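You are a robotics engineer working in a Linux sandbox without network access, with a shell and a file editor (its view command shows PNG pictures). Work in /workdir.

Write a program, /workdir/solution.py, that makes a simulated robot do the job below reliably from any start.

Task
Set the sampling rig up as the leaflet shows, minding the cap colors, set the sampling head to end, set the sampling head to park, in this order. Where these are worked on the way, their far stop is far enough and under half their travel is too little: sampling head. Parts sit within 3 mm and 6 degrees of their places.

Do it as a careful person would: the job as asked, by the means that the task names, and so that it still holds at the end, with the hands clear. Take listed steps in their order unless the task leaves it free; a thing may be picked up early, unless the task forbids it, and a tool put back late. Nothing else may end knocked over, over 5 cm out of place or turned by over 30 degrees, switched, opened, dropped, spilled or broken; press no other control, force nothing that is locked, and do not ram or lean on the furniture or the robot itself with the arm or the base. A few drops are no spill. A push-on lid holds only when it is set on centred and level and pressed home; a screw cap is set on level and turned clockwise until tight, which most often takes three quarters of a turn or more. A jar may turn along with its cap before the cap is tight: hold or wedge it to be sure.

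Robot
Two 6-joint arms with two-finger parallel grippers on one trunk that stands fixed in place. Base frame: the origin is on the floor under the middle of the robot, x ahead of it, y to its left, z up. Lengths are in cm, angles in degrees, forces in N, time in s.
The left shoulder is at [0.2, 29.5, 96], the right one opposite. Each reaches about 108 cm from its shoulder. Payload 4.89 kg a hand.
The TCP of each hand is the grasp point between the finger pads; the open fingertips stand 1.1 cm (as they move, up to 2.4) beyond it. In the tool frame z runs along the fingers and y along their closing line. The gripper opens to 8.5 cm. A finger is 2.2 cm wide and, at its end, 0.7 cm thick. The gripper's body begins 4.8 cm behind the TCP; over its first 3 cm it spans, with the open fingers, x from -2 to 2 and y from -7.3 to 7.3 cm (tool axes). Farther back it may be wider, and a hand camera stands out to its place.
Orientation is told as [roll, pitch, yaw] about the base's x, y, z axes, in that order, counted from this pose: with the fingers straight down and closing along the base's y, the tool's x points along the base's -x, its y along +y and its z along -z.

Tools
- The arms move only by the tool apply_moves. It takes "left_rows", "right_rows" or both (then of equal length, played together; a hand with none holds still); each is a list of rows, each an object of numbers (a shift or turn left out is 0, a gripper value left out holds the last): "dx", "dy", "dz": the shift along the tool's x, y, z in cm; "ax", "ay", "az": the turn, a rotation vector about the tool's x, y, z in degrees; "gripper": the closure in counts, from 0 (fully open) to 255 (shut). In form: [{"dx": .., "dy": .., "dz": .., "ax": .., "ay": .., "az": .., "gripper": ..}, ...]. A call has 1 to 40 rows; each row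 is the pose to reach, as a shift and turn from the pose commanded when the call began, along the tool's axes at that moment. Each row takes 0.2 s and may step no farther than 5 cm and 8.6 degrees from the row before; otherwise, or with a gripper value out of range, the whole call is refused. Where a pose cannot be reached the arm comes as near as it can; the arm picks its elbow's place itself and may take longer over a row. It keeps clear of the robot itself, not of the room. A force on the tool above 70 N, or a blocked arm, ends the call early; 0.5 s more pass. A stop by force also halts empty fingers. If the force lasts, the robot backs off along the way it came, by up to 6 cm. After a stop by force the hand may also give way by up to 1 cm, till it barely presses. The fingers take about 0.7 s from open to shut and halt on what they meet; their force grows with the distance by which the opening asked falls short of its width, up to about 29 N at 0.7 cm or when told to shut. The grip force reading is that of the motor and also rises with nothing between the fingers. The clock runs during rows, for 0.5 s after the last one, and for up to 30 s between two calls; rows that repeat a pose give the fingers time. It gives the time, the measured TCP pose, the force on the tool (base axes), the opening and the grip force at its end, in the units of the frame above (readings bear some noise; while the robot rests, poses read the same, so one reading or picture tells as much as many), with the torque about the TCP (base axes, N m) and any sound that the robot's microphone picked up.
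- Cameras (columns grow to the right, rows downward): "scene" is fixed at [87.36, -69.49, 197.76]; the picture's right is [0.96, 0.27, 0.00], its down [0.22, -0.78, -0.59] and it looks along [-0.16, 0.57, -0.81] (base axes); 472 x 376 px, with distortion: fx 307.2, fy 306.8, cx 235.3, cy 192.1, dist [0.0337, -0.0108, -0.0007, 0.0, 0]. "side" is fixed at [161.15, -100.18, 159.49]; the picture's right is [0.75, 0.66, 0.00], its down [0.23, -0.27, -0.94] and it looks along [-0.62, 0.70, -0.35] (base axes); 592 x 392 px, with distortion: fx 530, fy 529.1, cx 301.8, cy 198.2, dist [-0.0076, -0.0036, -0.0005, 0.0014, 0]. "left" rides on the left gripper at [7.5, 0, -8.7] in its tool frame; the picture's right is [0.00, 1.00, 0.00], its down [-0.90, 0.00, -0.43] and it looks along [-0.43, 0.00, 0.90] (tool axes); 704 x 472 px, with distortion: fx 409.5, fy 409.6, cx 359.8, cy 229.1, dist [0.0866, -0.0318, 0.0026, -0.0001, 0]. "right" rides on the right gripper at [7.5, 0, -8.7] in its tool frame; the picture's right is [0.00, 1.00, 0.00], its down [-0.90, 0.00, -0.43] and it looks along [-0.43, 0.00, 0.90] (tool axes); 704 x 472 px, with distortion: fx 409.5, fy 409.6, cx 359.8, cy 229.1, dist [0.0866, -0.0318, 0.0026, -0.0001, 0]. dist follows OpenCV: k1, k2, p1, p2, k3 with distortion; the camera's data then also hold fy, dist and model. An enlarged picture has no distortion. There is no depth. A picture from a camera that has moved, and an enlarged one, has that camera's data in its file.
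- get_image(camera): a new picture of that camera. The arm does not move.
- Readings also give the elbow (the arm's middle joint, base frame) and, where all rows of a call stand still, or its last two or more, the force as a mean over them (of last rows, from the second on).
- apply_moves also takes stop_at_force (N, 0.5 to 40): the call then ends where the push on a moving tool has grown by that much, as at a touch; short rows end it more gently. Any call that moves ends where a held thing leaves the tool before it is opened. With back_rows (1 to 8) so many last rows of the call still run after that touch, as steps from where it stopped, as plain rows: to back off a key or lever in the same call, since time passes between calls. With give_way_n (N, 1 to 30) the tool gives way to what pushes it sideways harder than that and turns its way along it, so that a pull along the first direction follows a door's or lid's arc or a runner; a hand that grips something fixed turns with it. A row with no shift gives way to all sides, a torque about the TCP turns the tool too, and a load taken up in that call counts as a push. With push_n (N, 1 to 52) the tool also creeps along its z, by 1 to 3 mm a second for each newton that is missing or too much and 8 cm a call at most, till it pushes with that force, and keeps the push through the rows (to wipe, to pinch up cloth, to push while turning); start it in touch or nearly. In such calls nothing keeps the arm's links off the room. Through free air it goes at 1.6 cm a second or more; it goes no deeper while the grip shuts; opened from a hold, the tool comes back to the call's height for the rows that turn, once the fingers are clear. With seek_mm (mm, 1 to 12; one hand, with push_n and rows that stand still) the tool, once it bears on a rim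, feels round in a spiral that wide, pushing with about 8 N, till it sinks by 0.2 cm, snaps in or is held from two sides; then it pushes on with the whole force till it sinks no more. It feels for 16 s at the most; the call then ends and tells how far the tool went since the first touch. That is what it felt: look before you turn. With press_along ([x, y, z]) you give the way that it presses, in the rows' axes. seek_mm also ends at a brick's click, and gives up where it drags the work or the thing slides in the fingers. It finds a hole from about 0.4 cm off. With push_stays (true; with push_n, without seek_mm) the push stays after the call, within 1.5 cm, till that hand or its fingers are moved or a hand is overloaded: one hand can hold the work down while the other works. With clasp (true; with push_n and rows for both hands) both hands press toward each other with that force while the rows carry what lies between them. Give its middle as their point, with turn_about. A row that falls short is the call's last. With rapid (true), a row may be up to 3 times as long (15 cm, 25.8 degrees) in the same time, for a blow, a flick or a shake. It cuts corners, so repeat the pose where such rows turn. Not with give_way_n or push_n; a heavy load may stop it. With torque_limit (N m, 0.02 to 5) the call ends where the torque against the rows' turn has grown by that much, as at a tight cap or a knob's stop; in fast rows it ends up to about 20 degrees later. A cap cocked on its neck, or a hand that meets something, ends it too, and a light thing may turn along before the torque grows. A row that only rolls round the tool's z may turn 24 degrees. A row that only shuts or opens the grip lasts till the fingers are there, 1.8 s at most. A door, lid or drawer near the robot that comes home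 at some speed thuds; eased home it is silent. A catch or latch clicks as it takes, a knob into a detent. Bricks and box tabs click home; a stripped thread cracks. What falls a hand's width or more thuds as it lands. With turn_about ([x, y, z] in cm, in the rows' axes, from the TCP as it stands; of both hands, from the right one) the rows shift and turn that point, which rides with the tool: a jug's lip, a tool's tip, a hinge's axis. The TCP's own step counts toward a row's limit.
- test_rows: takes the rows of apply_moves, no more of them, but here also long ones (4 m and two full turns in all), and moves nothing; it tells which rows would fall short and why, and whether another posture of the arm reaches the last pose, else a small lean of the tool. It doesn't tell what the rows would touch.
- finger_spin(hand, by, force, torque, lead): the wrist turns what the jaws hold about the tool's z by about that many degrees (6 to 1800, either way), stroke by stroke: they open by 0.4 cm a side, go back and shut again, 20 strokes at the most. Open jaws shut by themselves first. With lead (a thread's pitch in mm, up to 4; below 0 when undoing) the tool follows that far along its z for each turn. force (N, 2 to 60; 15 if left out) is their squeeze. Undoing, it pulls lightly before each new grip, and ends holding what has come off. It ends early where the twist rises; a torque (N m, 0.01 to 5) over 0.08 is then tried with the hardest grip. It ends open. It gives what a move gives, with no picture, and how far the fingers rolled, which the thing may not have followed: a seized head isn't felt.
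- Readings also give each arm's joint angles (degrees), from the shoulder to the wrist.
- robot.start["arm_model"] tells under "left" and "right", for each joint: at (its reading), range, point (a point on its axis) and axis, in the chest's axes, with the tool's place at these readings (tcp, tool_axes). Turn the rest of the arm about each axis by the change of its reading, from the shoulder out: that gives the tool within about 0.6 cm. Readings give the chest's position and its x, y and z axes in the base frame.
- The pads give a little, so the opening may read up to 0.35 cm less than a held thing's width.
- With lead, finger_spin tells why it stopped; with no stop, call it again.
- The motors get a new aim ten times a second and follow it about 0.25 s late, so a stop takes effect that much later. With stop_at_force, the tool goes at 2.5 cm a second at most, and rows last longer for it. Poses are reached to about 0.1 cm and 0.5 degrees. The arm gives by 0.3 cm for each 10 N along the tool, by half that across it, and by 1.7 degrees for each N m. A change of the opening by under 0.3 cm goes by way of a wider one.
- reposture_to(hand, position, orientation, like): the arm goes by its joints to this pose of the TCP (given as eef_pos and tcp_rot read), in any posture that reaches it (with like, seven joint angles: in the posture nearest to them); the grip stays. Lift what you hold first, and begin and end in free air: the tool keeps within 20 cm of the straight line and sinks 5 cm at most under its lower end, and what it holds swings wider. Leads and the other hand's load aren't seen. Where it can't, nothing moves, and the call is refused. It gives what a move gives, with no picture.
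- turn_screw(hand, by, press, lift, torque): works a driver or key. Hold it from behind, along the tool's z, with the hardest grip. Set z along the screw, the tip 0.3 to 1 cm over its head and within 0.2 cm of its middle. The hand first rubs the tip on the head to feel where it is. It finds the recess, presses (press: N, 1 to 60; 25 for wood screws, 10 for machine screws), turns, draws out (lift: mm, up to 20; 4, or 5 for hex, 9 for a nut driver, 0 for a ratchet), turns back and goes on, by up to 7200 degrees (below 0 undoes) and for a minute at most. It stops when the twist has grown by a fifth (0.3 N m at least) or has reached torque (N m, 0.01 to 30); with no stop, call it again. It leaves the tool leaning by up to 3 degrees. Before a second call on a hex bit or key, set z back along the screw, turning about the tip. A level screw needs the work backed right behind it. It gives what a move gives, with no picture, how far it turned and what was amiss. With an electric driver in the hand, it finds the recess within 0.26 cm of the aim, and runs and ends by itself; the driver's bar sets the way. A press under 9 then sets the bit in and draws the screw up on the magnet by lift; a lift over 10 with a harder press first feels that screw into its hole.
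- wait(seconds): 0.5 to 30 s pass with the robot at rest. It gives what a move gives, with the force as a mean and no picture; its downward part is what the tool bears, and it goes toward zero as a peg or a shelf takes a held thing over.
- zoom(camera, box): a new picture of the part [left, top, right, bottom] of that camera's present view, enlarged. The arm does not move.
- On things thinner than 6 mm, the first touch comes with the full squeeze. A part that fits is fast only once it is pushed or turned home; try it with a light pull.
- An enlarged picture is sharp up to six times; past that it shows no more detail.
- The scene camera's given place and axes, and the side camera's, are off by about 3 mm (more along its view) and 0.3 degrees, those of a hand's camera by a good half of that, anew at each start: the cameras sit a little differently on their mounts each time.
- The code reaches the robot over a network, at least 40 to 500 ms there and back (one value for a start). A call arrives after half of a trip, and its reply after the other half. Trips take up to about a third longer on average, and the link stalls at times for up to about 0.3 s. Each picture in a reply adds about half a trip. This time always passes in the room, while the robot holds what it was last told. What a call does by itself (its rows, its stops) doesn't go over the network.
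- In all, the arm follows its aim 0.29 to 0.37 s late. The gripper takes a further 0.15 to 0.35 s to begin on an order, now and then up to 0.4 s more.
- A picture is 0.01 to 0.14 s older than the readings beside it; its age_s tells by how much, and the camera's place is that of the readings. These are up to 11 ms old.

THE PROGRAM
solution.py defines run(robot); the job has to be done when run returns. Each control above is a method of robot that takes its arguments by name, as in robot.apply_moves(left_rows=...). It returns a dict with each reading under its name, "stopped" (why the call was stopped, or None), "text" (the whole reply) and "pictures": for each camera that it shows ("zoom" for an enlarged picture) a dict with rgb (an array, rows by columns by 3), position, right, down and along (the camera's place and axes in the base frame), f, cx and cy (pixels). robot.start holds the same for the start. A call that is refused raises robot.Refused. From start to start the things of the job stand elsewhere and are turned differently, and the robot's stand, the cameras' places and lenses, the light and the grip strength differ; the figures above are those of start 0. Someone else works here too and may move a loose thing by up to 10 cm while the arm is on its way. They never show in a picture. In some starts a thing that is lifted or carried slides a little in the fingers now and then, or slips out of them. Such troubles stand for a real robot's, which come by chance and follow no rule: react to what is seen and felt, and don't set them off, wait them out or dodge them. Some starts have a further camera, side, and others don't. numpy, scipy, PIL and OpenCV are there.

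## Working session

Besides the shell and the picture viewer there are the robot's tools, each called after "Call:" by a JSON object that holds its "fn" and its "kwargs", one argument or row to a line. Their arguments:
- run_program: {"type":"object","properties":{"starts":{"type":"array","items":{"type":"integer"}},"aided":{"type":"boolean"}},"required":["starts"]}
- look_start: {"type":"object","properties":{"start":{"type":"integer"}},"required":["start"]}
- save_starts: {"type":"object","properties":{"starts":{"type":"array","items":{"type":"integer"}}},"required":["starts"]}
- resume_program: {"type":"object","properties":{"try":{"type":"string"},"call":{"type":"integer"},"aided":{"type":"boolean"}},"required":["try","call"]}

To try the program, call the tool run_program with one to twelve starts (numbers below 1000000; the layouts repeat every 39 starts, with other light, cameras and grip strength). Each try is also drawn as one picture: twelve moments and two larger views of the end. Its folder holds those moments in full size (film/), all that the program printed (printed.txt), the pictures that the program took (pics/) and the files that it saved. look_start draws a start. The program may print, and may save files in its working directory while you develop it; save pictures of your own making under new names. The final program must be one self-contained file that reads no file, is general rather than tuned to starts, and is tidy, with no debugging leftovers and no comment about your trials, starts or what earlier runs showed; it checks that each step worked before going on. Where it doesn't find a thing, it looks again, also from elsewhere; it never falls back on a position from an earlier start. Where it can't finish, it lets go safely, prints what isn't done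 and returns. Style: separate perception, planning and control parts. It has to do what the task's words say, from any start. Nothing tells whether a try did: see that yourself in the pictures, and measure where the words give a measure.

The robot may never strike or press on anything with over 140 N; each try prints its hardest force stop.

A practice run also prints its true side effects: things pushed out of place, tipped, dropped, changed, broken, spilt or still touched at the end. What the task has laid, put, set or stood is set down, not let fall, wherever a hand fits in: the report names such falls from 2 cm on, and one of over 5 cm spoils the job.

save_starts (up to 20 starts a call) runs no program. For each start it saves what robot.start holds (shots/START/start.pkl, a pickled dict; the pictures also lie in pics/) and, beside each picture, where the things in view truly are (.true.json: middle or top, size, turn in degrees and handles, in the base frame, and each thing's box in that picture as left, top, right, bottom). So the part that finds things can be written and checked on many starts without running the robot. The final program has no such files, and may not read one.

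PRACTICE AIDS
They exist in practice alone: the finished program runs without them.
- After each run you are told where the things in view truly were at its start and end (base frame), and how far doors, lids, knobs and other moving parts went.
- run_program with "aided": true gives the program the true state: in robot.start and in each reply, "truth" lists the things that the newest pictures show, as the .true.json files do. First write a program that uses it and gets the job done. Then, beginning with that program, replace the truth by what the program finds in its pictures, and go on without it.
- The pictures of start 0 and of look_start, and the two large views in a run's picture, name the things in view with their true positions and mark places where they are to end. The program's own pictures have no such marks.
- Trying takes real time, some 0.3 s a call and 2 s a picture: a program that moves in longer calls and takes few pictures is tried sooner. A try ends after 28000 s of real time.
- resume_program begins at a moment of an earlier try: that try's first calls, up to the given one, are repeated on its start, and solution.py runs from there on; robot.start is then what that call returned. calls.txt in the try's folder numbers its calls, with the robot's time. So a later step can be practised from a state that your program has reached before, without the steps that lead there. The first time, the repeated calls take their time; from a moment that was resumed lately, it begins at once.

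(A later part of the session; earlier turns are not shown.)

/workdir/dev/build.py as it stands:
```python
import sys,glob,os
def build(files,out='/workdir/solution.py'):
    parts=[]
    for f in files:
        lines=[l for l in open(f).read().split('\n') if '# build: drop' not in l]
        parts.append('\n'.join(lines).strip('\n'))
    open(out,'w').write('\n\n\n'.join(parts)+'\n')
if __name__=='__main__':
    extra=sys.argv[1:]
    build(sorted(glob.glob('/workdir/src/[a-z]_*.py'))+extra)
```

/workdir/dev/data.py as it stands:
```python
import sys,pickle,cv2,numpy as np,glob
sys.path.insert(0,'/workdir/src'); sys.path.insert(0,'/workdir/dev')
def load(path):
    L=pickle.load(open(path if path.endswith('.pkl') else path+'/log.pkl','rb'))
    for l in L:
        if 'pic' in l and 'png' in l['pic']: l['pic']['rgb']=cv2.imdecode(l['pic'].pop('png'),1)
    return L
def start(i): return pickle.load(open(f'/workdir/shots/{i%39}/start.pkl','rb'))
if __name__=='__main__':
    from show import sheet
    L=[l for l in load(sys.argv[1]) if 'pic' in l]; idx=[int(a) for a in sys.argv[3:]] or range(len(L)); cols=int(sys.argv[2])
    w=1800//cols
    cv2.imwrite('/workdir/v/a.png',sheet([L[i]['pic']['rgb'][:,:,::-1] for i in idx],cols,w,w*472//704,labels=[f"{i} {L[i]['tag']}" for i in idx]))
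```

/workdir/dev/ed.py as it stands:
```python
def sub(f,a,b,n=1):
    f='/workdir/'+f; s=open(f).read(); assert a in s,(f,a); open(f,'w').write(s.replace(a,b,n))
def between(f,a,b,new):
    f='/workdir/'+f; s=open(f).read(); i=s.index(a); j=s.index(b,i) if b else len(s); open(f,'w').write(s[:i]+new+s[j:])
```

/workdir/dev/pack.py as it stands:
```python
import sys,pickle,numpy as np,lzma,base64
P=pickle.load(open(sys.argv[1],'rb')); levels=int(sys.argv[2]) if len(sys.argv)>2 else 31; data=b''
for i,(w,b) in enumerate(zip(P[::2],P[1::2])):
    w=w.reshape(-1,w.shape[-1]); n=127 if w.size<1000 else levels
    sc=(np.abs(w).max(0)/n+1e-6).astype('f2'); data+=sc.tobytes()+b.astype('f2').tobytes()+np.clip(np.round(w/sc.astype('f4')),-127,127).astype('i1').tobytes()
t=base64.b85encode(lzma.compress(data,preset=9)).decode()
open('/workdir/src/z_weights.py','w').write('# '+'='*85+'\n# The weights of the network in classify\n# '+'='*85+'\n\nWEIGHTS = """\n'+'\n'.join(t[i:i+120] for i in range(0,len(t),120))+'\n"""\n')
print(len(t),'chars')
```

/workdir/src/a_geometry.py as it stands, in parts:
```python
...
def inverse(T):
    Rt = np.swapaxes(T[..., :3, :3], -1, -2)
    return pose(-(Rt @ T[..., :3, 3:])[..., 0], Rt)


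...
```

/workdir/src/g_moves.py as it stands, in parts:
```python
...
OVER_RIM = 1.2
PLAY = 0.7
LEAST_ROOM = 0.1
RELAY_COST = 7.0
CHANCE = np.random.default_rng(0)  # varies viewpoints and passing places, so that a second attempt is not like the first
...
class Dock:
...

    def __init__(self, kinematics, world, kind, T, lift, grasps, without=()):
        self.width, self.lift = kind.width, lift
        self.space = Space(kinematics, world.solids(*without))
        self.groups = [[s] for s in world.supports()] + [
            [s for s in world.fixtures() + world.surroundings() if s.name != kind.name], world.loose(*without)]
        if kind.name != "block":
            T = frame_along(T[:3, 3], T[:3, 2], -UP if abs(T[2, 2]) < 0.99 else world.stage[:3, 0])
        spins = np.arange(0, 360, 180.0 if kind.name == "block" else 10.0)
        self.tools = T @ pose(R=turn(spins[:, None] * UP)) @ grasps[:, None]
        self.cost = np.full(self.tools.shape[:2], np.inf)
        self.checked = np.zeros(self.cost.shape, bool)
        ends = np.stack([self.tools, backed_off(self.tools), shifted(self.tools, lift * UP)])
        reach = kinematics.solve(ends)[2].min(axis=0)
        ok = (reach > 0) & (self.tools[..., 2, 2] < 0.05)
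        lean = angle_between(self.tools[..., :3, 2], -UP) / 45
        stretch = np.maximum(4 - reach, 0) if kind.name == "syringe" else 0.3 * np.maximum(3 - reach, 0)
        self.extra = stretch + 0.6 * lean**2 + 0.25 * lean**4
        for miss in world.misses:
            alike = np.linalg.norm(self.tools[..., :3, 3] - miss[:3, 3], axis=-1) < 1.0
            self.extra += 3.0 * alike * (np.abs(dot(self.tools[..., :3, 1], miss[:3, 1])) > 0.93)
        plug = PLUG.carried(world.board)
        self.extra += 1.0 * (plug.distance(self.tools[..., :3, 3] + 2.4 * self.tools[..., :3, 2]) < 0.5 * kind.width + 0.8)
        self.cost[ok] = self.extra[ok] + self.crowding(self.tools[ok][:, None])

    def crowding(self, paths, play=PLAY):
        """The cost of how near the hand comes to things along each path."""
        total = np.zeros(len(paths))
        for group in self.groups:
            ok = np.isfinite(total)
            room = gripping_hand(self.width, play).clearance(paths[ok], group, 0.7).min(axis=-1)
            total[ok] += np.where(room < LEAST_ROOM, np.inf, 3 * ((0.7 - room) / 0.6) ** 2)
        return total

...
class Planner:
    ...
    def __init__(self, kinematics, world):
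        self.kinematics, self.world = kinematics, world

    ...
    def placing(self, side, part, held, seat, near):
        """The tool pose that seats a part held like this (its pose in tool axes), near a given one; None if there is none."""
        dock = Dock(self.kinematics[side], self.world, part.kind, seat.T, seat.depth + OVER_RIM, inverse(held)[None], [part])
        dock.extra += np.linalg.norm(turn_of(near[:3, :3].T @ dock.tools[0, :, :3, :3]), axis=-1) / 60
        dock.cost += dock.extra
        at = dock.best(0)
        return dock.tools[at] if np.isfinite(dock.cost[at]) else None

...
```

```bash
cd /workdir/dev; python3 - <<'E'
from ed import *
sub('src/g_moves.py','''    def __init__(self, kinematics, world, kind, T, lift, grasps, without=()):
        self.width, self.lift = kind.width, lift
''','''    def __init__(self, kinematics, world, kind, T, lift, grasps, without=(), least_room=0.1):
        self.width, self.lift, self.least_room = kind.width, lift, least_room
''')
sub('src/g_moves.py','room < LEAST_ROOM,','room < self.least_room,')
sub('src/g_moves.py','LEAST_ROOM = 0.1\n','')
sub('src/g_moves.py','seat.depth + OVER_RIM, inverse(held)[None], [part])','seat.depth + OVER_RIM, inverse(held)[None], [part], -0.08)')
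E
grep -n LEAST_ROOM ../src/*.py; (time python3 p1.py) > /tmp/p1.txt 2>&1 &
sleep 570; cat /tmp/p1.txt | cut -c1-260; cat /tmp/train6.txt
```

```text
0 bloR15/15:1 bluR0/0:0 redR0/0:0 whiR0/0:0 greR0/0:0 yelR15/15:1 creR0/0:1 oraR14/15:0 rinR45/45:2 rinR30/30:1 syrR45/45:4 | slide ('l', 30, np.float64(32.9)) 17 s
1 bloL0/0:0 bluL0/0:0 redR0/0:0 whiR0/0:0 greL0/0:0 yelR0/0:0 creR15/15:0 oraR0/0:0 rinR18/75:6 rinL30/30:1 syrL45/45:4 | slide ('l', 15, np.float64(32.9)) 20 s
2 bloL15/15:1 bluR0/0:0 redR0/0:0 whiR0/0:0 greR0/0:0 yelR0/0:0 oraR33/60:3 creR0/0:0 rinR25/75:8 rinR15/15:0 syrR15/15:2 | slide ('l', 30, np.float64(32.9)) 23 s
3 bloR15/15:1 bluR0/0:0 redR0/0:0 whiR0/0:0 greR15/15:1 yelR0/0:0 creR0/0:1 oraR0/0:0 rinR45/45:2 rinR30/30:1 syrR45/45:4 | slide ('l', 30, np.float64(32.9)) 23 s
4 bloL15/15:1 ora~L0/0:14 greL15/75:7 bluL0/0:0 redL0/0:0 whiL0/0:0 yelL0/0:0 creL0/0:0 oraL0/0:0 rin~L1/1:11 rinL45/45:3 rinL0/0:0 syrL15/15:2 | slide ('l', 0, np.float64(32.9)) 55 s
5 bloL15/15:1 bluR0/0:0 redR0/0:0 whiR0/0:0 greR0/0:0 yelR15/15:1 creR15/15:0 oraR15/15:0 rinL30/30:1 rinL30/30:1 syrL45/45:5 | slide ('l', 15, np.float64(32.9)) 22 s
6 bloL15/15:1 bluR15/15:1 redR0/0:0 whiR0/0:0 greL0/0:0 yelR0/0:0 creR15/15:1 oraR24/30:1 rinL30/30:1 rinL15/15:1 syrR60/60:6 | slide ('l', 30, np.float64(32.9)) 18 s
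7 bloL15/15:1 red~R1/1:16 redR45/45:4 bluL18/45:2 whiR0/0:0 greR0/0:0 yelR0/0:0 creR15/15:1 oraR15/15:0 rinL45/45:3 rinL30/30:1 syrR45/45:5 | slide ('l', 30, np.float64(32.9)) 25 s
8 bloR0/0:0 blu~R15/75:15 bluL0/0:0 redR0/0:0 whiL0/0:0 greR0/0:0 yelR0/0:0 creR0/0:0 oraR14/0:0 rinR30/30:1 rinR30/30:1 syrR30/30:3 | slide ('l', 30, np.float64(32.9)) 18 s
9 bloL15/15:1 bluR0/0:0 redL0/0:0 whiR0/0:0 greR0/0:0 yelL0/0:0 creR15/15:0 oraR15/15:0 rinL0/0:0 rinL30/30:1 syrL45/45:6 | slide ('l', 15, np.float64(32.9)) 16 s
10 bloR18/15:1 bluL0/0:0 redR0/0:0 whiR0/0:0 greR0/0:0 yelR0/0:0 creR0/0:0 oraL14/0:0 rinR45/45:2 rinL0/0:0 syrR45/45:4 | slide ('l', 30, np.float64(32.9)) 18 s
11 bloL15/15:1 bluR15/15:1 redR0/0:0 whiR0/0:0 greR0/0:0 yelR0/0:0 creR15/15:1 oraR3/15:1 rinL45/45:2 rinL30/30:1 syrR45/45:6 | slide ('l', 30, np.float64(32.9)) 16 s
12 bloL15/15:1 bluR0/0:0 redR0/0:0 whiR15/15:1 greR0/0:0 yelR0/0:0 creR15/15:0 oraR15/15:0 rinL30/30:1 rinR45/45:2 syrL45/45:5 | slide ('l', 15, np.float64(32.9)) 15 s
13 bloL15/15:1 bluR0/0:0 redL0/0:0 whiR0/0:0 greR0/0:0 yelL0/0:0 creL0/0:0 oraR7/15:0 rinL30/30:1 rinL30/30:1 syrL30/30:4 | slide ('l', 15, np.float64(32.9)) 15 s
14 bloR15/15:1 bluR15/15:1 redR15/15:1 whiL15/15:1 greR15/15:1 yelR15/15:2 creR0/0:0 oraR0/0:0 rinR0/0:0 rinR15/15:0 syrR15/15:2 | slide ('l', 15, np.float64(32.9)) 20 s
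15 bloR15/15:1 bluR0/0:0 redR0/0:0 whiR0/0:0 greR0/0:0 yelR0/0:0 creR0/0:0 oraR0/0:0 rinR30/30:1 rinR30/30:1 syrR45/45:4 | slide ('l', 45, np.float64(32.9)) 16 s
16 bloL15/15:1 bluR0/0:0 redR0/0:0 whiR0/0:0 greR0/0:0 yelR0/0:0 creR15/15:1 oraR0/0:0 rinL0/0:0 rinL15/15:0 syrL45/45:4 | slide ('l', 15, np.float64(32.9)) 19 s
17 bloL15/15:1 bluR30/60:7 redR0/0:0 whiL0/0:0 greL0/0:0 yelL0/0:0 creL15/15:0 oraR15/15:0 rinL0/0:0 rinL15/15:0 syrL30/30:3 | slide ('l', 0, np.float64(32.9)) 20 s
18 bloL15/15:1 bluL15/15:1 redR0/0:0 whiL0/0:0 greL0/0:0 yelR0/0:0 creR13/0:0 oraR0/0:0 rinL0/0:0 rinL15/15:0 syrL30/30:3 | slide ('l', 0, np.float64(32.9)) 21 s
19 bloL15/15:1 bluL15/15:1 redL15/15:1 whiL15/15:1 greL0/0:0 yelL0/0:0 creL15/15:1 oraL5/15:0 rinL0/0:0 rinL0/0:0 syrL15/15:2 | slide ('l', 0, np.float64(32.9)) 15 s
20 bloL15/15:1 whi~R16/15:16 whiL45/45:5 bluR0/0:0 redR0/0:0 greR0/0:0 yelR0/0:0 creR0/0:0 oraR0/0:0 rinR45/45:2 rinR30/30:1 syrR45/45:4 | slide ('l', 30, np.float64(32.9)) 20 s
21 bloL12/0:0 rin~R0/0:12 whiR45/45:5 bluR0/0:0 redL0/0:0 greR0/0:0 yelR0/0:0 creR0/0:0 oraR14/0:0 rinL0/0:0 rinR30/30:1 syrR30/30:3 | slide ('l', 30, np.float64(32.9)) 20 s
22 bloL15/15:1 whi~L1/1:17 whiR45/45:4 bluR0/0:0 redL0/0:0 greL0/0:0 yelL0/0:0 creL0/0:0 oraR0/0:0 rinL15/15:0 rinL15/15:0 syrL30/30:3 | slide ('l', 0, np.float64(32.9)) 23 s
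23 bloL15/15:1 bluR15/15:1 redR0/0:0 whiR0/0:0 greL0/0:0 yelL0/0:0 creL15/15:0 oraR10/15:1 rinR60/60:5 rinL15/15:0 syrL45/45:4 | slide ('l', 15, np.float64(32.9)) 17 s
24 bloR15/15:1 bluR0/0:0 redR0/0:0 whiR0/0:0 greR15/15:1 yelR0/0:0 creR14/0:1 oraR0/0:0 rinR45/45:3 rinR30/30:1 syrR45/45:4 | slide ('l', 45, np.float64(32.9)) 15 s
25 bloR33/30:7 whi~R15/75:14 bluR0/0:0 redR15/15:1 whiR0/0:0 greR0/0:0 yelR0/0:0 creR0/0:0 oraR0/0:0 rinR30/30:1 rinR30/30:1 syrR30/30:3 | slide ('l', 30, np.float64(32.9)) 20 s
26 bloL15/15:1 blu~R15/75:15 yelL15/45:2 redL34/60:5 bluL0/0:0 whiR0/0:0 greR0/0:0 creR15/15:0 oraR15/15:0 rinR30/60:7 rinR45/45:2 syrL45/45:5 | slide ('l', 15, np.float64(32.9)) 22 s
84179 weights
50 14 0.1675
500 137 0.2126
1000 287 0.2186
1500 417 0.2228
2000 551 0.2193
```

```bash
cd /workdir; tail -n +28 /tmp/p1.txt | cut -c1-260; cat /tmp/train6.txt; ps aux | grep -c "train.py"
```

```text
27 bloR15/15:1 gre~R1/1:16 greL45/45:4 bluR0/0:0 redR0/0:0 whiR0/0:0 yelR0/0:0 creR15/15:1 oraR0/0:0 rinL30/30:1 rinR30/30:1 syrR45/45:4 | slide ('l', 30, np.float64(32.9)) 21 s
28 bloL15/15:1 greL26/60:4 bluL0/0:0 redR0/0:0 whiR0/0:0 yelR0/0:0 creR0/0:0 oraR0/0:0 rinR30/30:1 rinR30/30:1 syrR45/45:4 | slide ('l', 30, np.float64(32.9)) 15 s
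29 bloR15/15:1 bluR0/0:0 redR0/0:0 whiR0/0:0 greR0/0:0 yelR0/0:0 creR0/0:0 oraL0/0:0 rinR30/30:1 rinR30/30:1 syrR45/45:4 | slide ('l', 45, np.float64(32.9)) 12 s
30 bloR9/0:1 bluR0/0:0 redL0/0:0 whiR0/0:0 greL0/0:0 yelR0/0:0 creR0/0:0 oraR0/0:0 rinR30/30:1 rinR15/15:0 syrR30/30:3 | slide ('l', 30, np.float64(32.9)) 12 s
31 bloL12/0:1 bluL15/15:1 redL0/0:0 whiR15/15:1 greR0/0:1 yelR0/0:0 creR30/30:1 oraR15/15:0 rinL45/45:2 rinL45/45:2 syrR60/60:9 | slide ('l', 30, np.float64(32.9)) 16 s
32 bloL15/15:1 bluR0/0:0 redL0/0:0 whiR0/0:0 greL0/0:0 yelR0/0:0 creR0/0:0 oraR0/0:0 rinL15/15:0 rinR30/30:1 syrL30/30:4 | slide ('l', 0, np.float64(32.9)) 18 s
33 bloL15/15:1 bluR15/15:1 redL0/0:0 whiR0/0:0 greL0/0:0 yelR0/0:0 creL15/15:0 oraR15/15:0 rin~R10/1:12 rinL45/45:3 rinL30/30:2 syrL45/45:4 | slide ('l', 15, np.float64(32.9)) 22 s
34 bloL15/15:1 bluR0/0:0 redR0/0:0 whiR0/0:0 greL0/0:0 yelR15/15:1 oraR36/60:8 creR0/0:0 rinR15/75:5 rinR30/30:1 syrR45/45:4 | slide ('l', 15, np.float64(32.9)) 21 s
35 bloL0/0:2 bluR0/0:0 redL0/0:0 whiR0/0:0 greR0/0:0 yelL0/0:0 creR12/30:0 oraR15/15:0 rinL30/30:1 rinL30/30:1 syrL45/45:5 | slide ('l', 15, np.float64(32.9)) 19 s
36 bloL15/15:1 greR26/45:2 bluL0/0:0 redR0/0:0 whiR0/0:0 yelR0/0:0 creR0/0:0 oraL15/15:0 rinR31/60:4 rinR30/30:1 syrR45/45:4 | slide ('l', 30, np.float64(32.9)) 17 s
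37 bloR0/0:1 bluR0/0:0 redR0/0:0 whiL0/0:0 greR0/0:0 yelL0/0:0 creL15/15:0 oraR15/15:0 rinR18/75:6 rinL15/15:0 syrR45/45:4 | slide ('l', 30, np.float64(32.9)) 18 s
38 bloR15/15:1 bluR0/0:0 redL0/0:0 whiR0/0:0 greR0/0:0 yelR0/0:0 creR0/0:0 oraR0/0:0 rinR30/30:1 rinR30/30:1 syrR45/45:4 | slide ('l', 45, np.float64(32.9)) 16 s

real	12m37.054s
user	8m25.337s
sys	0m8.146s
84179 weights
50 14 0.1675
500 137 0.2126
1000 287 0.2186
1500 417 0.2228
2000 551 0.2193
2500 680 0.2191
3000 818 0.2191
3500 905 0.2144
4
```

```bash
sleep 575; cat /tmp/train6.txt | tail -3
```

```text
5500 1277 0.1967
6000 1368 0.1809
6500 1463 0.173
```

```bash
while pgrep -f train.py > /dev/null; do sleep 5; done; tail -3 /tmp/train6.txt; cd /workdir; cat dev/q4.py | head -30
```

```text
7000 1599 0.1766
7500 1697 0.1662
8000 1833 0.1678
"""seated parts: match at the seat and as fitted, for inspect views"""
from lg import *
import i_scout
for run in sys.argv[1:]:
    L=rd(run); E=[e for e in L.values() if e['tag']=='inspect']
    for a,b in zip(E,E[1:]):
        if b["n"]-a["n"]>3 or len(sys.argv)<2: continue
        w=world_at(a); S=i_scout.Scout(type('C',(),dict(world=w))()); 
        c=a['tool']@CAMERA_MOUNT; seated=[p for p in w.parts if p.seat]; f=min(seated,key=lambda p:angle_between(p.middle-c[:3,3],c[:3,2]))
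        V=[label(view_of(e),f.middle) for e in (a,b)]; out=[]
        for p in seated:
            if p.seat.split()[-1]=='ring' and f.seat.split()[-1]=='ring' or p.seat.split()[0]==f.seat.split()[0] or {p.seat[:4],f.seat[:4]}=={'well','bloc'}:
                seat=w.seat(p.seat); occ=w.occluders(p); p.T=seat.T; at,n=agreement(p.kind,seat.T,V,occ); up=agreement(p.kind,shifted(seat.T,.8*UP),V,occ)[0]
                S.refit(p,V,seat.T[2,3]); fit=agreement(p.kind,p.T,V,occ)[0]
                out.append(f"{p.kind.name[:3]} {at:.2f}{fit-at:+.2f}({up-at:+.2f}) d{np.linalg.norm(p.middle-apply(seat.T,p.kind.middle)):.1f}"+('!'*(n<2))); p.T=seat.T
        print(run[-2:],a['n'],' | '.join(out))
```

```bash
cd /workdir; python3 dev/pack.py data/net6.pkl; python3 dev/build.py dev/spy.py; ls -la solution.py STOP 2>&1; python3 -c "import solution"
```

```text
72100 chars
ls: cannot access 'STOP': No such file or directory
-rw-r--r-- 1 agent agent 204120 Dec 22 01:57 solution.py
```

Call:
{"fn": "run_program", "kwargs": {
  "starts": [105,106,107,108,109,110,111,112,113,114,115,116],
  "aided": true
}}

```text
start 105: the program ran to its end; ended at 1048 s after 369 calls; force stops 0; side effects: none; picture: runs/020_start105/film.png
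truly, at the start (base frame, cm): sampling rig stage middle [74.5, 7.5, 99.4], turned -90.0 degrees; five-well block middle [65.7, -26.7, 92.6], turned -90.0 degrees; green-capped screening vial middle [85.7, -25.3, 91.4], turned -92.0 degrees; white-capped screening vial middle [85.1, -32.9, 93.0], turned 57.0 degrees; yellow-capped screening vial middle [81.4, -47.1, 93.0], turned -159.0 degrees; red-capped screening vial middle [63.0, -46.6, 93.0], turned -50.0 degrees; blue-capped screening vial middle [60.5, -23.3, 93.0], turned 149.0 degrees; black-capped rinse vial middle [79.1, -21.1, 94.4], turned -90.0 degrees; black-capped rinse vial middle [71.0, -45.2, 93.8], turned 64.0 degrees; cream wash cup middle [79.0, -43.0, 92.8], turned 92.0 degrees; orange waste cup middle [75.8, -33.5, 93.4], turned -157.0 degrees; sampling syringe middle [79.1, -38.3, 97.8], turned -90.0 degrees; sampling head middle [75.2, 23.7, 106.9], slid to 0.0 (shut 0.0, open 32.4)
truly, at the end (base frame, cm): sampling rig stage middle [74.5, 7.5, 99.4], turned -90.0 degrees; five-well block middle [70.5, -4.3, 93.4], turned -90.0 degrees; green-capped screening vial middle [70.5, -7.2, 95.0], turned -17.0 degrees; white-capped screening vial middle [70.5, -4.3, 95.0], turned 117.0 degrees; yellow-capped screening vial middle [70.5, -10.1, 95.0], turned -100.0 degrees; red-capped screening vial middle [70.5, -1.4, 95.0], turned 10.0 degrees; blue-capped screening vial middle [70.5, 1.5, 95.0], turned 150.0 degrees; black-capped rinse vial middle [75.7, 26.5, 108.8], turned -119.0 degrees; black-capped rinse vial middle [75.7, 20.9, 108.8], turned 15.0 degrees; cream wash cup middle [70.4, 12.5, 94.2], turned 21.0 degrees; orange waste cup middle [70.5, 7.8, 94.2], turned -97.0 degrees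; sampling syringe middle [70.5, 23.7, 104.7], turned -120.0 degrees; sampling head middle [75.2, 23.7, 106.9], slid to 0.0 (shut 0.0, open 32.4)
truly, parts that move: sampling head slides from 0 (shut) to 324 (open) mm: 0 at the start, 0 to 324 on the way, 0 at the end; stir knob turns from 0 (shut) to 270 (open) degrees: 0 at the start, 0 to 0 on the way, 0 at the end; heat knob turns from 0 (shut) to 270 (open) degrees: 0 at the start, 0 to 0 on the way, 0 at the end; hotplate power switch turns from -12 (shut) to 12 (open) degrees: 12 at the start, 12 to 12 on the way, 12 at the end
Done: the rig is set up, and its head has been at END and is back at PARK.
369 calls 113 pictures 156 s cpu 1752 s real

start 106: the program ran to its end; ended at 1067 s after 371 calls; force stops 0; side effects: none; picture: runs/020_start106/film.png
truly, at the start (base frame, cm): sampling rig stage middle [69.5, 7.5, 99.4], turned -90.0 degrees; five-well block middle [60.7, -26.7, 92.6], turned -90.0 degrees; green-capped screening vial middle [73.0, -16.1, 92.6], turned -4.0 degrees; white-capped screening vial middle [56.8, -43.9, 93.0], turned -86.0 degrees; yellow-capped screening vial middle [55.3, -30.2, 93.0], turned 95.0 degrees; red-capped screening vial middle [78.3, -31.0, 93.0], turned 24.0 degrees; blue-capped screening vial middle [56.5, -17.1, 93.0], turned -21.0 degrees; black-capped rinse vial middle [63.9, -44.8, 93.8], turned 107.0 degrees; black-capped rinse vial middle [78.1, -48.6, 93.8], turned 113.0 degrees; cream wash cup middle [71.5, -46.3, 92.8], turned -100.0 degrees; orange waste cup middle [80.4, -26.2, 92.8], turned 106.0 degrees; sampling syringe middle [74.1, -38.3, 97.8], turned -90.0 degrees; sampling head middle [70.2, 23.7, 106.9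], slid to 0.0 (shut 0.0, open 32.4)
truly, at the end (base frame, cm): sampling rig stage middle [69.5, 7.5, 99.4], turned -90.0 degrees; five-well block middle [65.5, -4.3, 93.4], turned -90.0 degrees; green-capped screening vial middle [65.5, -7.2, 95.0], turned -142.0 degrees; white-capped screening vial middle [65.5, -4.3, 95.0], turned -17.0 degrees; yellow-capped screening vial middle [65.5, -10.1, 95.0], turned 158.0 degrees; red-capped screening vial middle [65.6, -1.4, 95.0], turned 84.0 degrees; blue-capped screening vial middle [65.5, 1.6, 95.0], turned -22.0 degrees; black-capped rinse vial middle [70.7, 26.4, 108.8], turned -13.0 degrees; black-capped rinse vial middle [70.7, 20.9, 108.8], turned 73.0 degrees; cream wash cup middle [65.5, 12.5, 94.2], turned -69.0 degrees; orange waste cup middle [65.6, 7.7, 94.2], turned 155.0 degrees; sampling syringe middle [65.5, 23.6, 104.7], turned 17.0 degrees; sampling head middle [70.2, 23.7, 106.9], slid to 0.03 (shut 0.0, open 32.4)
truly, parts that move: sampling head slides from 0 (shut) to 324 (open) mm: 0 at the start, 0 to 324 on the way, 0.3 at the end; stir knob turns from 0 (shut) to 270 (open) degrees: 0 at the start, 0 to 0 on the way, 0 at the end; hotplate power switch turns from -12 (shut) to 12 (open) degrees: 12 at the start, 12 to 12 on the way, 12 at the end
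Done: the rig is set up, and its head has been at END and is back at PARK.
371 calls 120 pictures 150 s cpu 1751 s real

start 107: the program ran to its end; ended at 965 s after 369 calls; force stops 0; side effects: none; picture: runs/020_start107/film.png
truly, at the start (base frame, cm): sampling rig stage middle [74.5, 2.5, 99.4], turned -90.0 degrees; five-well block middle [65.7, -31.7, 92.6], turned -90.0 degrees; green-capped screening vial middle [84.4, -35.1, 93.0], turned -155.0 degrees; white-capped screening vial middle [61.5, -37.7, 93.0], turned -89.0 degrees; yellow-capped screening vial middle [84.8, -50.9, 93.0], turned -136.0 degrees; red-capped screening vial middle [72.1, -44.1, 93.6], turned -133.0 degrees; blue-capped screening vial middle [70.1, -50.3, 93.0], turned 83.0 degrees; black-capped rinse vial middle [65.7, -52.6, 93.8], turned -179.0 degrees; black-capped rinse vial middle [60.8, -43.8, 93.8], turned 17.0 degrees; cream wash cup middle [74.5, -52.7, 92.8], turned 105.0 degrees; orange waste cup middle [60.2, -0.4, 92.8], turned -100.0 degrees; sampling syringe middle [79.1, -43.3, 97.8], turned -90.0 degrees; sampling head middle [75.2, 18.7, 106.9], slid to 0.0 (shut 0.0, open 32.4)
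truly, at the end (base frame, cm): sampling rig stage middle [74.5, 2.5, 99.4], turned -90.0 degrees; five-well block middle [70.5, -9.4, 93.4], turned -90.0 degrees; green-capped screening vial middle [70.5, -12.3, 95.0], turned -95.0 degrees; white-capped screening vial middle [70.5, -9.4, 95.0], turned -29.0 degrees; yellow-capped screening vial middle [70.5, -15.2, 95.0], turned -76.0 degrees; red-capped screening vial middle [70.5, -6.5, 95.0], turned -73.0 degrees; blue-capped screening vial middle [70.4, -3.6, 95.0], turned 83.0 degrees; black-capped rinse vial middle [75.7, 21.5, 108.8], turned 101.0 degrees; black-capped rinse vial middle [75.7, 15.9, 108.8], turned 17.0 degrees; cream wash cup middle [70.6, 7.5, 94.2], turned 144.0 degrees; orange waste cup middle [70.5, 2.6, 94.2], turned -52.0 degrees; sampling syringe middle [70.5, 18.7, 104.7], turned -30.0 degrees; sampling head middle [75.2, 18.7, 106.9], slid to -0.0 (shut 0.0, open 32.4)
truly, parts that move: sampling head slides from 0 (shut) to 324 (open) mm: 0 at the start, 0 to 324 on the way, -0 at the end; stir knob turns from 0 (shut) to 270 (open) degrees: 0 at the start, 0 to 0 on the way, 0 at the end; hotplate power switch turns from -12 (shut) to 12 (open) degrees: 12 at the start, 12 to 12 on the way, 12 at the end
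Done: the rig is set up, and its head has been at END and is back at PARK.
369 calls 120 pictures 137 s cpu 1693 s real

start 108: the program ran to its end; ended at 1363 s after 461 calls; force stops 0; side effects: none; picture: runs/020_start108/film.png
truly, at the start (base frame, cm): sampling rig stage middle [64.5, 2.5, 99.4], turned -90.0 degrees; five-well block middle [75.3, -31.1, 92.3], turned -96.0 degrees; green-capped screening vial middle [51.7, -18.2, 93.0], turned 102.0 degrees; white-capped screening vial middle [51.6, -42.7, 93.0], turned -16.0 degrees; yellow-capped screening vial middle [53.1, -29.9, 93.6], turned -171.0 degrees; red-capped screening vial middle [51.7, -11.1, 93.0], turned 12.0 degrees; blue-capped screening vial middle [62.7, -51.5, 93.0], turned -178.0 degrees; black-capped rinse vial middle [51.8, -50.1, 93.8], turned 47.0 degrees; black-capped rinse vial middle [66.8, -51.1, 93.8], turned 79.0 degrees; cream wash cup middle [57.2, -34.3, 93.4], turned 94.0 degrees; orange waste cup middle [65.1, -31.5, 93.4], turned -23.0 degrees; sampling syringe middle [69.1, -43.3, 97.8], turned -90.0 degrees; sampling head middle [65.2, 18.7, 106.9], slid to 0.0 (shut 0.0, open 32.4)
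truly, at the end (base frame, cm): sampling rig stage middle [64.5, 2.5, 99.4], turned -90.0 degrees; five-well block middle [60.5, -9.3, 93.4], turned 90.0 degrees; green-capped screening vial middle [60.4, -12.2, 95.0], turned 162.0 degrees; white-capped screening vial middle [60.5, -9.2, 95.0], turned 44.0 degrees; yellow-capped screening vial middle [60.5, -15.1, 95.0], turned -111.0 degrees; red-capped screening vial middle [60.5, -6.4, 95.0], turned 71.0 degrees; blue-capped screening vial middle [60.5, -3.4, 95.0], turned -178.0 degrees; black-capped rinse vial middle [65.7, 15.9, 108.8], turned 48.0 degrees; black-capped rinse vial middle [65.7, 21.5, 108.8], turned -29.0 degrees; cream wash cup middle [60.5, 7.5, 94.2], turned 134.0 degrees; orange waste cup middle [60.5, 2.7, 94.2], turned 27.0 degrees; sampling syringe middle [60.5, 18.7, 104.7], turned -20.0 degrees; sampling head middle [65.2, 18.7, 106.9], slid to -0.0 (shut 0.0, open 32.4)
truly, parts that move: sampling head slides from 0 (shut) to 324 (open) mm: 0 at the start, 0 to 324 on the way, -0 at the end; stir knob turns from 0 (shut) to 270 (open) degrees: 0 at the start, 0 to 0 on the way, 0 at the end; hotplate power switch turns from -12 (shut) to 12 (open) degrees: 12 at the start, 12 to 12 on the way, 12 at the end
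Done: the rig is set up, and its head has been at END and is back at PARK.
461 calls 167 pictures 278 s cpu 2225 s real

start 109: the program ran to its end; ended at 1113 s after 392 calls; force stops 0; side effects: none; picture: runs/020_start109/film.png
truly, at the start (base frame, cm): sampling rig stage middle [79.5, 17.5, 99.4], turned -90.0 degrees; five-well block middle [67.0, -14.7, 92.5], turned -85.0 degrees; green-capped screening vial middle [80.4, -14.2, 93.6], turned -71.0 degrees; white-capped screening vial middle [79.6, -30.3, 93.6], turned 34.0 degrees; yellow-capped screening vial middle [78.6, -35.6, 93.0], turned -174.0 degrees; red-capped screening vial middle [65.9, 6.4, 93.0], turned -10.0 degrees; blue-capped screening vial middle [73.2, -18.2, 93.6], turned 174.0 degrees; black-capped rinse vial middle [74.1, -35.4, 93.8], turned 0.0 degrees; black-capped rinse vial middle [89.4, -13.3, 93.8], turned 81.0 degrees; cream wash cup middle [68.8, -35.0, 92.8], turned 15.0 degrees; orange waste cup middle [85.8, -36.1, 92.8], turned 118.0 degrees; sampling syringe middle [84.1, -28.3, 97.8], turned -90.0 degrees; sampling head middle [80.2, 33.7, 106.9], slid to 0.0 (shut 0.0, open 32.4)
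truly, at the end (base frame, cm): sampling rig stage middle [79.5, 17.5, 99.4], turned -90.0 degrees; five-well block middle [75.5, 5.7, 93.4], turned -90.0 degrees; green-capped screening vial middle [75.5, 2.8, 95.0], turned -10.0 degrees; white-capped screening vial middle [75.5, 5.7, 95.0], turned 44.0 degrees; yellow-capped screening vial middle [75.6, -0.1, 95.0], turned -113.0 degrees; red-capped screening vial middle [75.5, 8.6, 95.0], turned 50.0 degrees; blue-capped screening vial middle [75.5, 11.6, 95.0], turned -66.0 degrees; black-capped rinse vial middle [80.7, 30.9, 108.8], turned 130.0 degrees; black-capped rinse vial middle [80.8, 36.5, 108.8], turned 151.0 degrees; cream wash cup middle [75.5, 22.5, 94.2], turned -26.0 degrees; orange waste cup middle [75.5, 17.7, 94.2], turned 69.0 degrees; sampling syringe middle [75.5, 33.6, 104.7], turned -90.0 degrees; sampling head middle [80.2, 33.7, 106.9], slid to -0.0 (shut 0.0, open 32.4)
truly, parts that move: sampling head slides from 0 (shut) to 324 (open) mm: 0 at the start, 0 to 324 on the way, -0 at the end; stir knob turns from 0 (shut) to 270 (open) degrees: 0 at the start, 0 to 0 on the way, 0 at the end; heat knob turns from 0 (shut) to 270 (open) degrees: 0 at the start, 0 to 0 on the way, 0 at the end; hotplate power switch turns from -12 (shut) to 12 (open) degrees: 12 at the start, 12 to 12 on the way, 12 at the end
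Done: the rig is set up, and its head has been at END and is back at PARK.
392 calls 126 pictures 147 s cpu 1778 s real

start 110: the program ran to its end; ended at 978 s after 361 calls; force stops 0; side effects: none; picture: runs/020_start110/film.png
truly, at the start (base frame, cm): sampling rig stage middle [59.5, 17.5, 99.4], turned -90.0 degrees; five-well block middle [50.7, -16.7, 92.6], turned -90.0 degrees; green-capped screening vial middle [56.0, -10.7, 93.6], turned -90.0 degrees; white-capped screening vial middle [70.4, -15.8, 93.0], turned -121.0 degrees; yellow-capped screening vial middle [70.6, -25.4, 93.0], turned -60.0 degrees; red-capped screening vial middle [60.2, -15.7, 93.6], turned -95.0 degrees; blue-capped screening vial middle [47.9, -38.3, 93.0], turned 102.0 degrees; black-capped rinse vial middle [52.2, -35.7, 93.8], turned 122.0 degrees; black-capped rinse vial middle [60.9, -36.0, 93.8], turned 92.0 degrees; cream wash cup middle [50.9, -28.4, 93.4], turned -90.0 degrees; orange waste cup middle [64.1, -22.0, 93.4], turned -90.0 degrees; sampling syringe middle [64.1, -28.3, 97.8], turned -90.0 degrees; sampling head middle [60.2, 33.7, 106.9], slid to 0.0 (shut 0.0, open 32.4)
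truly, at the end (base frame, cm): sampling rig stage middle [59.5, 17.5, 99.4], turned -90.0 degrees; five-well block middle [55.6, 5.7, 93.4], turned -90.0 degrees; green-capped screening vial middle [55.6, 2.8, 95.0], turned -31.0 degrees; white-capped screening vial middle [55.5, 5.7, 95.0], turned -61.0 degrees; yellow-capped screening vial middle [55.5, -0.1, 95.0], turned -50.0 degrees; red-capped screening vial middle [55.6, 8.6, 95.0], turned -35.0 degrees; blue-capped screening vial middle [55.5, 11.4, 95.0], turned 102.0 degrees; black-capped rinse vial middle [60.7, 30.9, 108.8], turned -127.0 degrees; black-capped rinse vial middle [60.7, 36.5, 108.8], turned 73.0 degrees; cream wash cup middle [55.5, 22.6, 94.2], turned -50.0 degrees; orange waste cup middle [55.5, 17.7, 94.2], turned -80.0 degrees; sampling syringe middle [55.5, 33.7, 104.7], turned -41.0 degrees; sampling head middle [60.2, 33.7, 106.9], slid to 0.0 (shut 0.0, open 32.4)
truly, parts that move: sampling head slides from 0 (shut) to 324 (open) mm: 0 at the start, 0 to 324 on the way, 0 at the end; stir knob turns from 0 (shut) to 270 (open) degrees: 0 at the start, 0 to 0 on the way, 0 at the end; hotplate power switch turns from -12 (shut) to 12 (open) degrees: 12 at the start, 12 to 12 on the way, 12 at the end
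Done: the rig is set up, and its head has been at END and is back at PARK.
361 calls 114 pictures 147 s cpu 1687 s real

start 111: the program ran to its end; ended at 1122 s after 415 calls; force stops 0; side effects: none; picture: runs/020_start111/film.png
truly, at the start (base frame, cm): sampling rig stage middle [69.5, 22.5, 99.4], turned -90.0 degrees; five-well block middle [60.7, -11.7, 92.6], turned -90.0 degrees; green-capped screening vial middle [69.6, -7.0, 93.6], turned -180.0 degrees; white-capped screening vial middle [61.7, -32.9, 93.0], turned -128.0 degrees; yellow-capped screening vial middle [57.9, -30.6, 93.0], turned 47.0 degrees; red-capped screening vial middle [55.0, -22.6, 93.0], turned 29.0 degrees; blue-capped screening vial middle [80.3, -10.4, 93.0], turned -8.0 degrees; black-capped rinse vial middle [80.3, -20.5, 93.8], turned -81.0 degrees; black-capped rinse vial middle [81.9, -3.4, 92.1], turned 90.0 degrees; cream wash cup middle [60.9, -23.4, 93.4], turned -90.0 degrees; orange waste cup middle [68.6, -31.1, 92.8], turned -69.0 degrees; sampling syringe middle [74.1, -23.3, 97.8], turned -90.0 degrees; sampling head middle [70.2, 38.7, 106.9], slid to 0.0 (shut 0.0, open 32.4)
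truly, at the end (base frame, cm): sampling rig stage middle [69.5, 22.5, 99.4], turned -90.0 degrees; five-well block middle [65.5, 10.6, 93.4], turned -90.0 degrees; green-capped screening vial middle [65.5, 7.7, 95.0], turned -119.0 degrees; white-capped screening vial middle [65.5, 10.7, 95.0], turned -68.0 degrees; yellow-capped screening vial middle [65.6, 4.8, 95.0], turned 107.0 degrees; red-capped screening vial middle [65.6, 13.5, 95.0], turned 89.0 degrees; blue-capped screening vial middle [65.5, 16.5, 95.0], turned -158.0 degrees; black-capped rinse vial middle [70.7, 35.9, 108.8], turned -131.0 degrees; black-capped rinse vial middle [70.7, 41.5, 108.8], turned 8.0 degrees; cream wash cup middle [65.5, 27.4, 94.2], turned -90.0 degrees; orange waste cup middle [65.5, 22.7, 94.2], turned -130.0 degrees; sampling syringe middle [65.5, 38.7, 104.7], turned -78.0 degrees; sampling head middle [70.2, 38.7, 106.9], slid to -0.0 (shut 0.0, open 32.4)
truly, parts that move: sampling head slides from 0 (shut) to 324 (open) mm: 0 at the start, 0 to 324 on the way, -0 at the end; stir knob turns from 0 (shut) to 270 (open) degrees: 0 at the start, 0 to 0 on the way, 0 at the end; hotplate power switch turns from -12 (shut) to 12 (open) degrees: 12 at the start, 12 to 12 on the way, 12 at the end
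Done: the rig is set up, and its head has been at END and is back at PARK.
415 calls 136 pictures 179 s cpu 1854 s real

start 112: the program ran to its end; ended at 1219 s after 407 calls; force stops 0; side effects: none; picture: runs/020_start112/film.png
truly, at the start (base frame, cm): sampling rig stage middle [64.5, 12.5, 99.4], turned -90.0 degrees; five-well block middle [55.7, -21.7, 92.6], turned -90.0 degrees; green-capped screening vial middle [51.3, -10.7, 93.0], turned 144.0 degrees; white-capped screening vial middle [56.4, -33.4, 93.6], turned -160.0 degrees; yellow-capped screening vial middle [74.7, -13.5, 93.0], turned 2.0 degrees; red-capped screening vial middle [63.4, -40.2, 93.0], turned 110.0 degrees; blue-capped screening vial middle [67.6, -40.9, 93.0], turned 80.0 degrees; black-capped rinse vial middle [75.8, -25.9, 92.1], turned -89.0 degrees; black-capped rinse vial middle [74.6, -30.9, 93.8], turned 173.0 degrees; cream wash cup middle [63.4, -35.1, 93.4], turned 55.0 degrees; orange waste cup middle [70.9, -37.6, 92.3], turned -86.0 degrees; sampling syringe middle [69.1, -33.3, 97.8], turned -90.0 degrees; sampling head middle [65.2, 28.7, 106.9], slid to 0.0 (shut 0.0, open 32.4)
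truly, at the end (base frame, cm): sampling rig stage middle [64.5, 12.5, 99.4], turned -90.0 degrees; five-well block middle [60.5, 0.7, 93.4], turned -90.0 degrees; green-capped screening vial middle [60.5, -2.2, 95.0], turned -156.0 degrees; white-capped screening vial middle [60.5, 0.7, 95.0], turned -100.0 degrees; yellow-capped screening vial middle [60.4, -5.1, 95.0], turned -168.0 degrees; red-capped screening vial middle [60.6, 3.6, 95.0], turned 170.0 degrees; blue-capped screening vial middle [60.5, 6.5, 95.0], turned 60.0 degrees; black-capped rinse vial middle [65.7, 31.5, 108.8], turned -107.0 degrees; black-capped rinse vial middle [65.7, 25.9, 108.8], turned 102.0 degrees; cream wash cup middle [60.4, 17.5, 94.2], turned 44.0 degrees; orange waste cup middle [60.6, 12.7, 94.2], turned -134.0 degrees; sampling syringe middle [60.5, 28.7, 104.7], turned -31.0 degrees; sampling head middle [65.2, 28.7, 106.9], slid to 0.0 (shut 0.0, open 32.4)
truly, parts that move: sampling head slides from 0 (shut) to 324 (open) mm: 0 at the start, 0 to 324 on the way, 0 at the end; stir knob turns from 0 (shut) to 270 (open) degrees: 0 at the start, 0 to 0 on the way, 0 at the end; hotplate power switch turns from -12 (shut) to 12 (open) degrees: 12 at the start, 12 to 12 on the way, 12 at the end
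Done: the rig is set up, and its head has been at END and is back at PARK.
407 calls 129 pictures 189 s cpu 2005 s real

start 113: the program ran to its end; ended at 1013 s after 369 calls; force stops 0; side effects: none; picture: runs/020_start113/film.png
truly, at the start (base frame, cm): sampling rig stage middle [69.5, 17.5, 99.4], turned -90.0 degrees; five-well block middle [61.7, -14.7, 92.6], turned 90.0 degrees; green-capped screening vial middle [79.7, -15.1, 93.0], turned -94.0 degrees; white-capped screening vial middle [70.2, -21.7, 93.6], turned -163.0 degrees; yellow-capped screening vial middle [56.9, 4.2, 93.0], turned 131.0 degrees; red-capped screening vial middle [55.0, -13.4, 93.0], turned -64.0 degrees; blue-capped screening vial middle [80.7, -23.5, 93.0], turned -98.0 degrees; black-capped rinse vial middle [74.0, -21.7, 94.4], turned 99.0 degrees; black-capped rinse vial middle [60.2, -38.9, 93.8], turned -136.0 degrees; cream wash cup middle [78.9, -34.4, 93.1], turned -5.0 degrees; orange waste cup middle [67.5, -29.4, 93.4], turned -165.0 degrees; sampling syringe middle [74.1, -28.3, 97.8], turned -90.0 degrees; sampling head middle [70.2, 33.7, 106.9], slid to 0.0 (shut 0.0, open 32.4)
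truly, at the end (base frame, cm): sampling rig stage middle [69.5, 17.5, 99.4], turned -90.0 degrees; five-well block middle [65.5, 5.7, 93.4], turned 90.0 degrees; green-capped screening vial middle [65.5, 2.9, 95.0], turned -34.0 degrees; white-capped screening vial middle [65.5, 5.7, 95.0], turned -102.0 degrees; yellow-capped screening vial middle [65.5, 0.0, 95.0], turned -169.0 degrees; red-capped screening vial middle [65.5, 8.7, 95.0], turned -4.0 degrees; blue-capped screening vial middle [65.5, 11.5, 95.0], turned -98.0 degrees; black-capped rinse vial middle [70.7, 30.8, 108.8], turned 89.0 degrees; black-capped rinse vial middle [70.7, 36.5, 108.8], turned -106.0 degrees; cream wash cup middle [65.5, 22.5, 94.2], turned 167.0 degrees; orange waste cup middle [65.5, 17.7, 94.2], turned -135.0 degrees; sampling syringe middle [65.5, 33.7, 104.7], turned -40.0 degrees; sampling head middle [70.2, 33.7, 106.9], slid to -0.0 (shut 0.0, open 32.4)
truly, parts that move: sampling head slides from 0 (shut) to 324 (open) mm: 0 at the start, 0 to 324 on the way, -0 at the end; stir knob turns from 0 (shut) to 270 (open) degrees: 0 at the start, 0 to 0 on the way, 0 at the end; hotplate power switch turns from -12 (shut) to 12 (open) degrees: 12 at the start, 12 to 12 on the way, 12 at the end
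Done: the rig is set up, and its head has been at END and is back at PARK.
369 calls 120 pictures 153 s cpu 1683 s real

start 114: the program ran to its end; ended at 1088 s after 391 calls; force stops 0; side effects: none; picture: runs/020_start114/film.png
truly, at the start (base frame, cm): sampling rig stage middle [69.5, 12.5, 99.4], turned -90.0 degrees; five-well block middle [60.7, -21.7, 92.6], turned -90.0 degrees; green-capped screening vial middle [76.5, -11.9, 93.4], turned 29.0 degrees; white-capped screening vial middle [80.2, -20.3, 93.0], turned 99.0 degrees; yellow-capped screening vial middle [78.6, -41.8, 93.0], turned 141.0 degrees; red-capped screening vial middle [73.5, -44.5, 93.0], turned -62.0 degrees; blue-capped screening vial middle [55.1, -13.4, 93.0], turned -17.0 degrees; black-capped rinse vial middle [76.2, -39.5, 92.1], turned -80.0 degrees; black-capped rinse vial middle [69.0, -34.9, 94.4], turned -64.0 degrees; cream wash cup middle [68.5, -41.1, 92.8], turned -136.0 degrees; orange waste cup middle [69.1, -16.1, 93.4], turned -161.0 degrees; sampling syringe middle [74.1, -33.3, 97.8], turned -90.0 degrees; sampling head middle [70.2, 28.7, 106.9], slid to 0.0 (shut 0.0, open 32.4)
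truly, at the end (base frame, cm): sampling rig stage middle [69.5, 12.5, 99.4], turned -90.0 degrees; five-well block middle [65.5, 0.6, 93.4], turned -90.0 degrees; green-capped screening vial middle [65.6, -2.2, 95.0], turned -109.0 degrees; white-capped screening vial middle [65.5, 0.7, 95.0], turned 160.0 degrees; yellow-capped screening vial middle [65.5, -5.2, 95.0], turned 126.0 degrees; red-capped screening vial middle [65.6, 3.6, 95.0], turned 4.0 degrees; blue-capped screening vial middle [65.6, 6.5, 95.0], turned -17.0 degrees; black-capped rinse vial middle [70.7, 31.5, 108.8], turned 155.0 degrees; black-capped rinse vial middle [70.7, 25.9, 108.8], turned -87.0 degrees; cream wash cup middle [65.4, 17.5, 94.2], turned -131.0 degrees; orange waste cup middle [65.4, 12.7, 94.2], turned 78.0 degrees; sampling syringe middle [65.5, 28.7, 104.7], turned 61.0 degrees; sampling head middle [70.2, 28.7, 106.9], slid to 0.0 (shut 0.0, open 32.4)
truly, parts that move: sampling head slides from 0 (shut) to 324 (open) mm: 0 at the start, 0 to 324 on the way, 0 at the end; stir knob turns from 0 (shut) to 270 (open) degrees: 0 at the start, 0 to 0 on the way, 0 at the end; hotplate power switch turns from -12 (shut) to 12 (open) degrees: 12 at the start, 12 to 12 on the way, 12 at the end
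Done: the rig is set up, and its head has been at END and is back at PARK.
391 calls 125 pictures 170 s cpu 1871 s real

start 115: the program ran to its end; ended at 895 s after 345 calls; force stops 0; side effects: none; picture: runs/020_start115/film.png
truly, at the start (base frame, cm): sampling rig stage middle [69.5, 12.5, 99.4], turned -90.0 degrees; five-well block middle [60.7, -21.7, 92.6], turned -90.0 degrees; green-capped screening vial middle [80.3, -31.5, 93.0], turned -70.0 degrees; white-capped screening vial middle [55.1, -20.5, 93.0], turned 109.0 degrees; yellow-capped screening vial middle [55.8, 1.8, 93.0], turned 68.0 degrees; red-capped screening vial middle [67.0, -43.0, 93.0], turned -74.0 degrees; blue-capped screening vial middle [59.3, -41.6, 93.0], turned -137.0 degrees; black-capped rinse vial middle [82.3, -28.5, 92.1], turned 84.0 degrees; black-capped rinse vial middle [55.6, -25.6, 93.8], turned 111.0 degrees; cream wash cup middle [70.4, -15.8, 93.4], turned 108.0 degrees; orange waste cup middle [69.1, -21.4, 93.4], turned 15.0 degrees; sampling syringe middle [74.1, -33.3, 97.8], turned -90.0 degrees; sampling head middle [70.2, 28.7, 106.9], slid to 0.0 (shut 0.0, open 32.4)
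truly, at the end (base frame, cm): sampling rig stage middle [69.5, 12.5, 99.4], turned -90.0 degrees; five-well block middle [65.5, 0.7, 93.4], turned -90.0 degrees; green-capped screening vial middle [65.4, -2.1, 95.0], turned -70.0 degrees; white-capped screening vial middle [65.5, 0.8, 95.0], turned 120.0 degrees; yellow-capped screening vial middle [65.4, -5.1, 95.0], turned 127.0 degrees; red-capped screening vial middle [65.4, 3.7, 95.0], turned -14.0 degrees; blue-capped screening vial middle [65.4, 6.6, 95.0], turned -137.0 degrees; black-capped rinse vial middle [70.7, 31.5, 108.8], turned 130.0 degrees; black-capped rinse vial middle [70.7, 25.9, 108.8], turned -130.0 degrees; cream wash cup middle [65.5, 17.5, 94.2], turned 138.0 degrees; orange waste cup middle [65.4, 12.7, 94.2], turned 144.0 degrees; sampling syringe middle [65.5, 28.7, 104.7], turned 20.0 degrees; sampling head middle [70.2, 28.7, 106.9], slid to -0.0 (shut 0.0, open 32.4)
truly, parts that move: sampling head slides from 0 (shut) to 324 (open) mm: 0 at the start, 0 to 324 on the way, -0 at the end; stir knob turns from 0 (shut) to 270 (open) degrees: 0 at the start, 0 to 0 on the way, 0 at the end; hotplate power switch turns from -12 (shut) to 12 (open) degrees: 12 at the start, 12 to 12 on the way, 12 at the end
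Done: the rig is set up, and its head has been at END and is back at PARK.
345 calls 108 pictures 141 s cpu 1572 s real

start 116: the program ran to its end; ended at 944 s after 346 calls; force stops 0; side effects: none; picture: runs/020_start116/film.png
truly, at the start (base frame, cm): sampling rig stage middle [74.5, 2.5, 99.4], turned -90.0 degrees; five-well block middle [65.7, -31.7, 92.6], turned -90.0 degrees; green-capped screening vial middle [85.0, -31.9, 93.0], turned 84.0 degrees; white-capped screening vial middle [71.7, -43.8, 93.6], turned 73.0 degrees; yellow-capped screening vial middle [85.3, -39.8, 93.0], turned 17.0 degrees; red-capped screening vial middle [61.9, -12.5, 93.0], turned 38.0 degrees; blue-capped screening vial middle [62.4, -50.2, 93.0], turned -124.0 degrees; black-capped rinse vial middle [75.7, -37.7, 94.4], turned -49.0 degrees; black-capped rinse vial middle [79.1, -31.1, 94.4], turned -90.0 degrees; cream wash cup middle [79.0, -53.5, 92.8], turned 60.0 degrees; orange waste cup middle [72.6, -49.2, 92.8], turned -178.0 degrees; sampling syringe middle [79.1, -43.3, 97.8], turned -90.0 degrees; sampling head middle [75.2, 18.7, 106.9], slid to 0.0 (shut 0.0, open 32.4)
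truly, at the end (base frame, cm): sampling rig stage middle [74.5, 2.5, 99.4], turned -90.0 degrees; five-well block middle [70.5, -9.3, 93.4], turned -90.0 degrees; green-capped screening vial middle [70.5, -12.1, 95.0], turned 142.0 degrees; white-capped screening vial middle [70.5, -9.3, 95.0], turned 132.0 degrees; yellow-capped screening vial middle [70.5, -15.1, 95.0], turned 77.0 degrees; red-capped screening vial middle [70.5, -6.3, 95.0], turned 98.0 degrees; blue-capped screening vial middle [70.6, -3.5, 95.0], turned -124.0 degrees; black-capped rinse vial middle [75.7, 15.9, 108.8], turned 141.0 degrees; black-capped rinse vial middle [75.7, 21.4, 108.8], turned 9.0 degrees; cream wash cup middle [70.5, 7.5, 94.2], turned 102.0 degrees; orange waste cup middle [70.5, 2.8, 94.2], turned -128.0 degrees; sampling syringe middle [70.5, 18.7, 104.7], turned -24.0 degrees; sampling head middle [75.2, 18.7, 106.9], slid to -0.0 (shut 0.0, open 32.4)
truly, parts that move: sampling head slides from 0 (shut) to 324 (open) mm: 0 at the start, 0 to 324 on the way, -0 at the end; stir knob turns from 0 (shut) to 270 (open) degrees: 0 at the start, 0 to 0 on the way, 0 at the end; hotplate power switch turns from -12 (shut) to 12 (open) degrees: 12 at the start, 12 to 12 on the way, 12 at the end
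Done: the rig is set up, and its head has been at END and is back at PARK.
346 calls 108 pictures 134 s cpu 1621 s real
```

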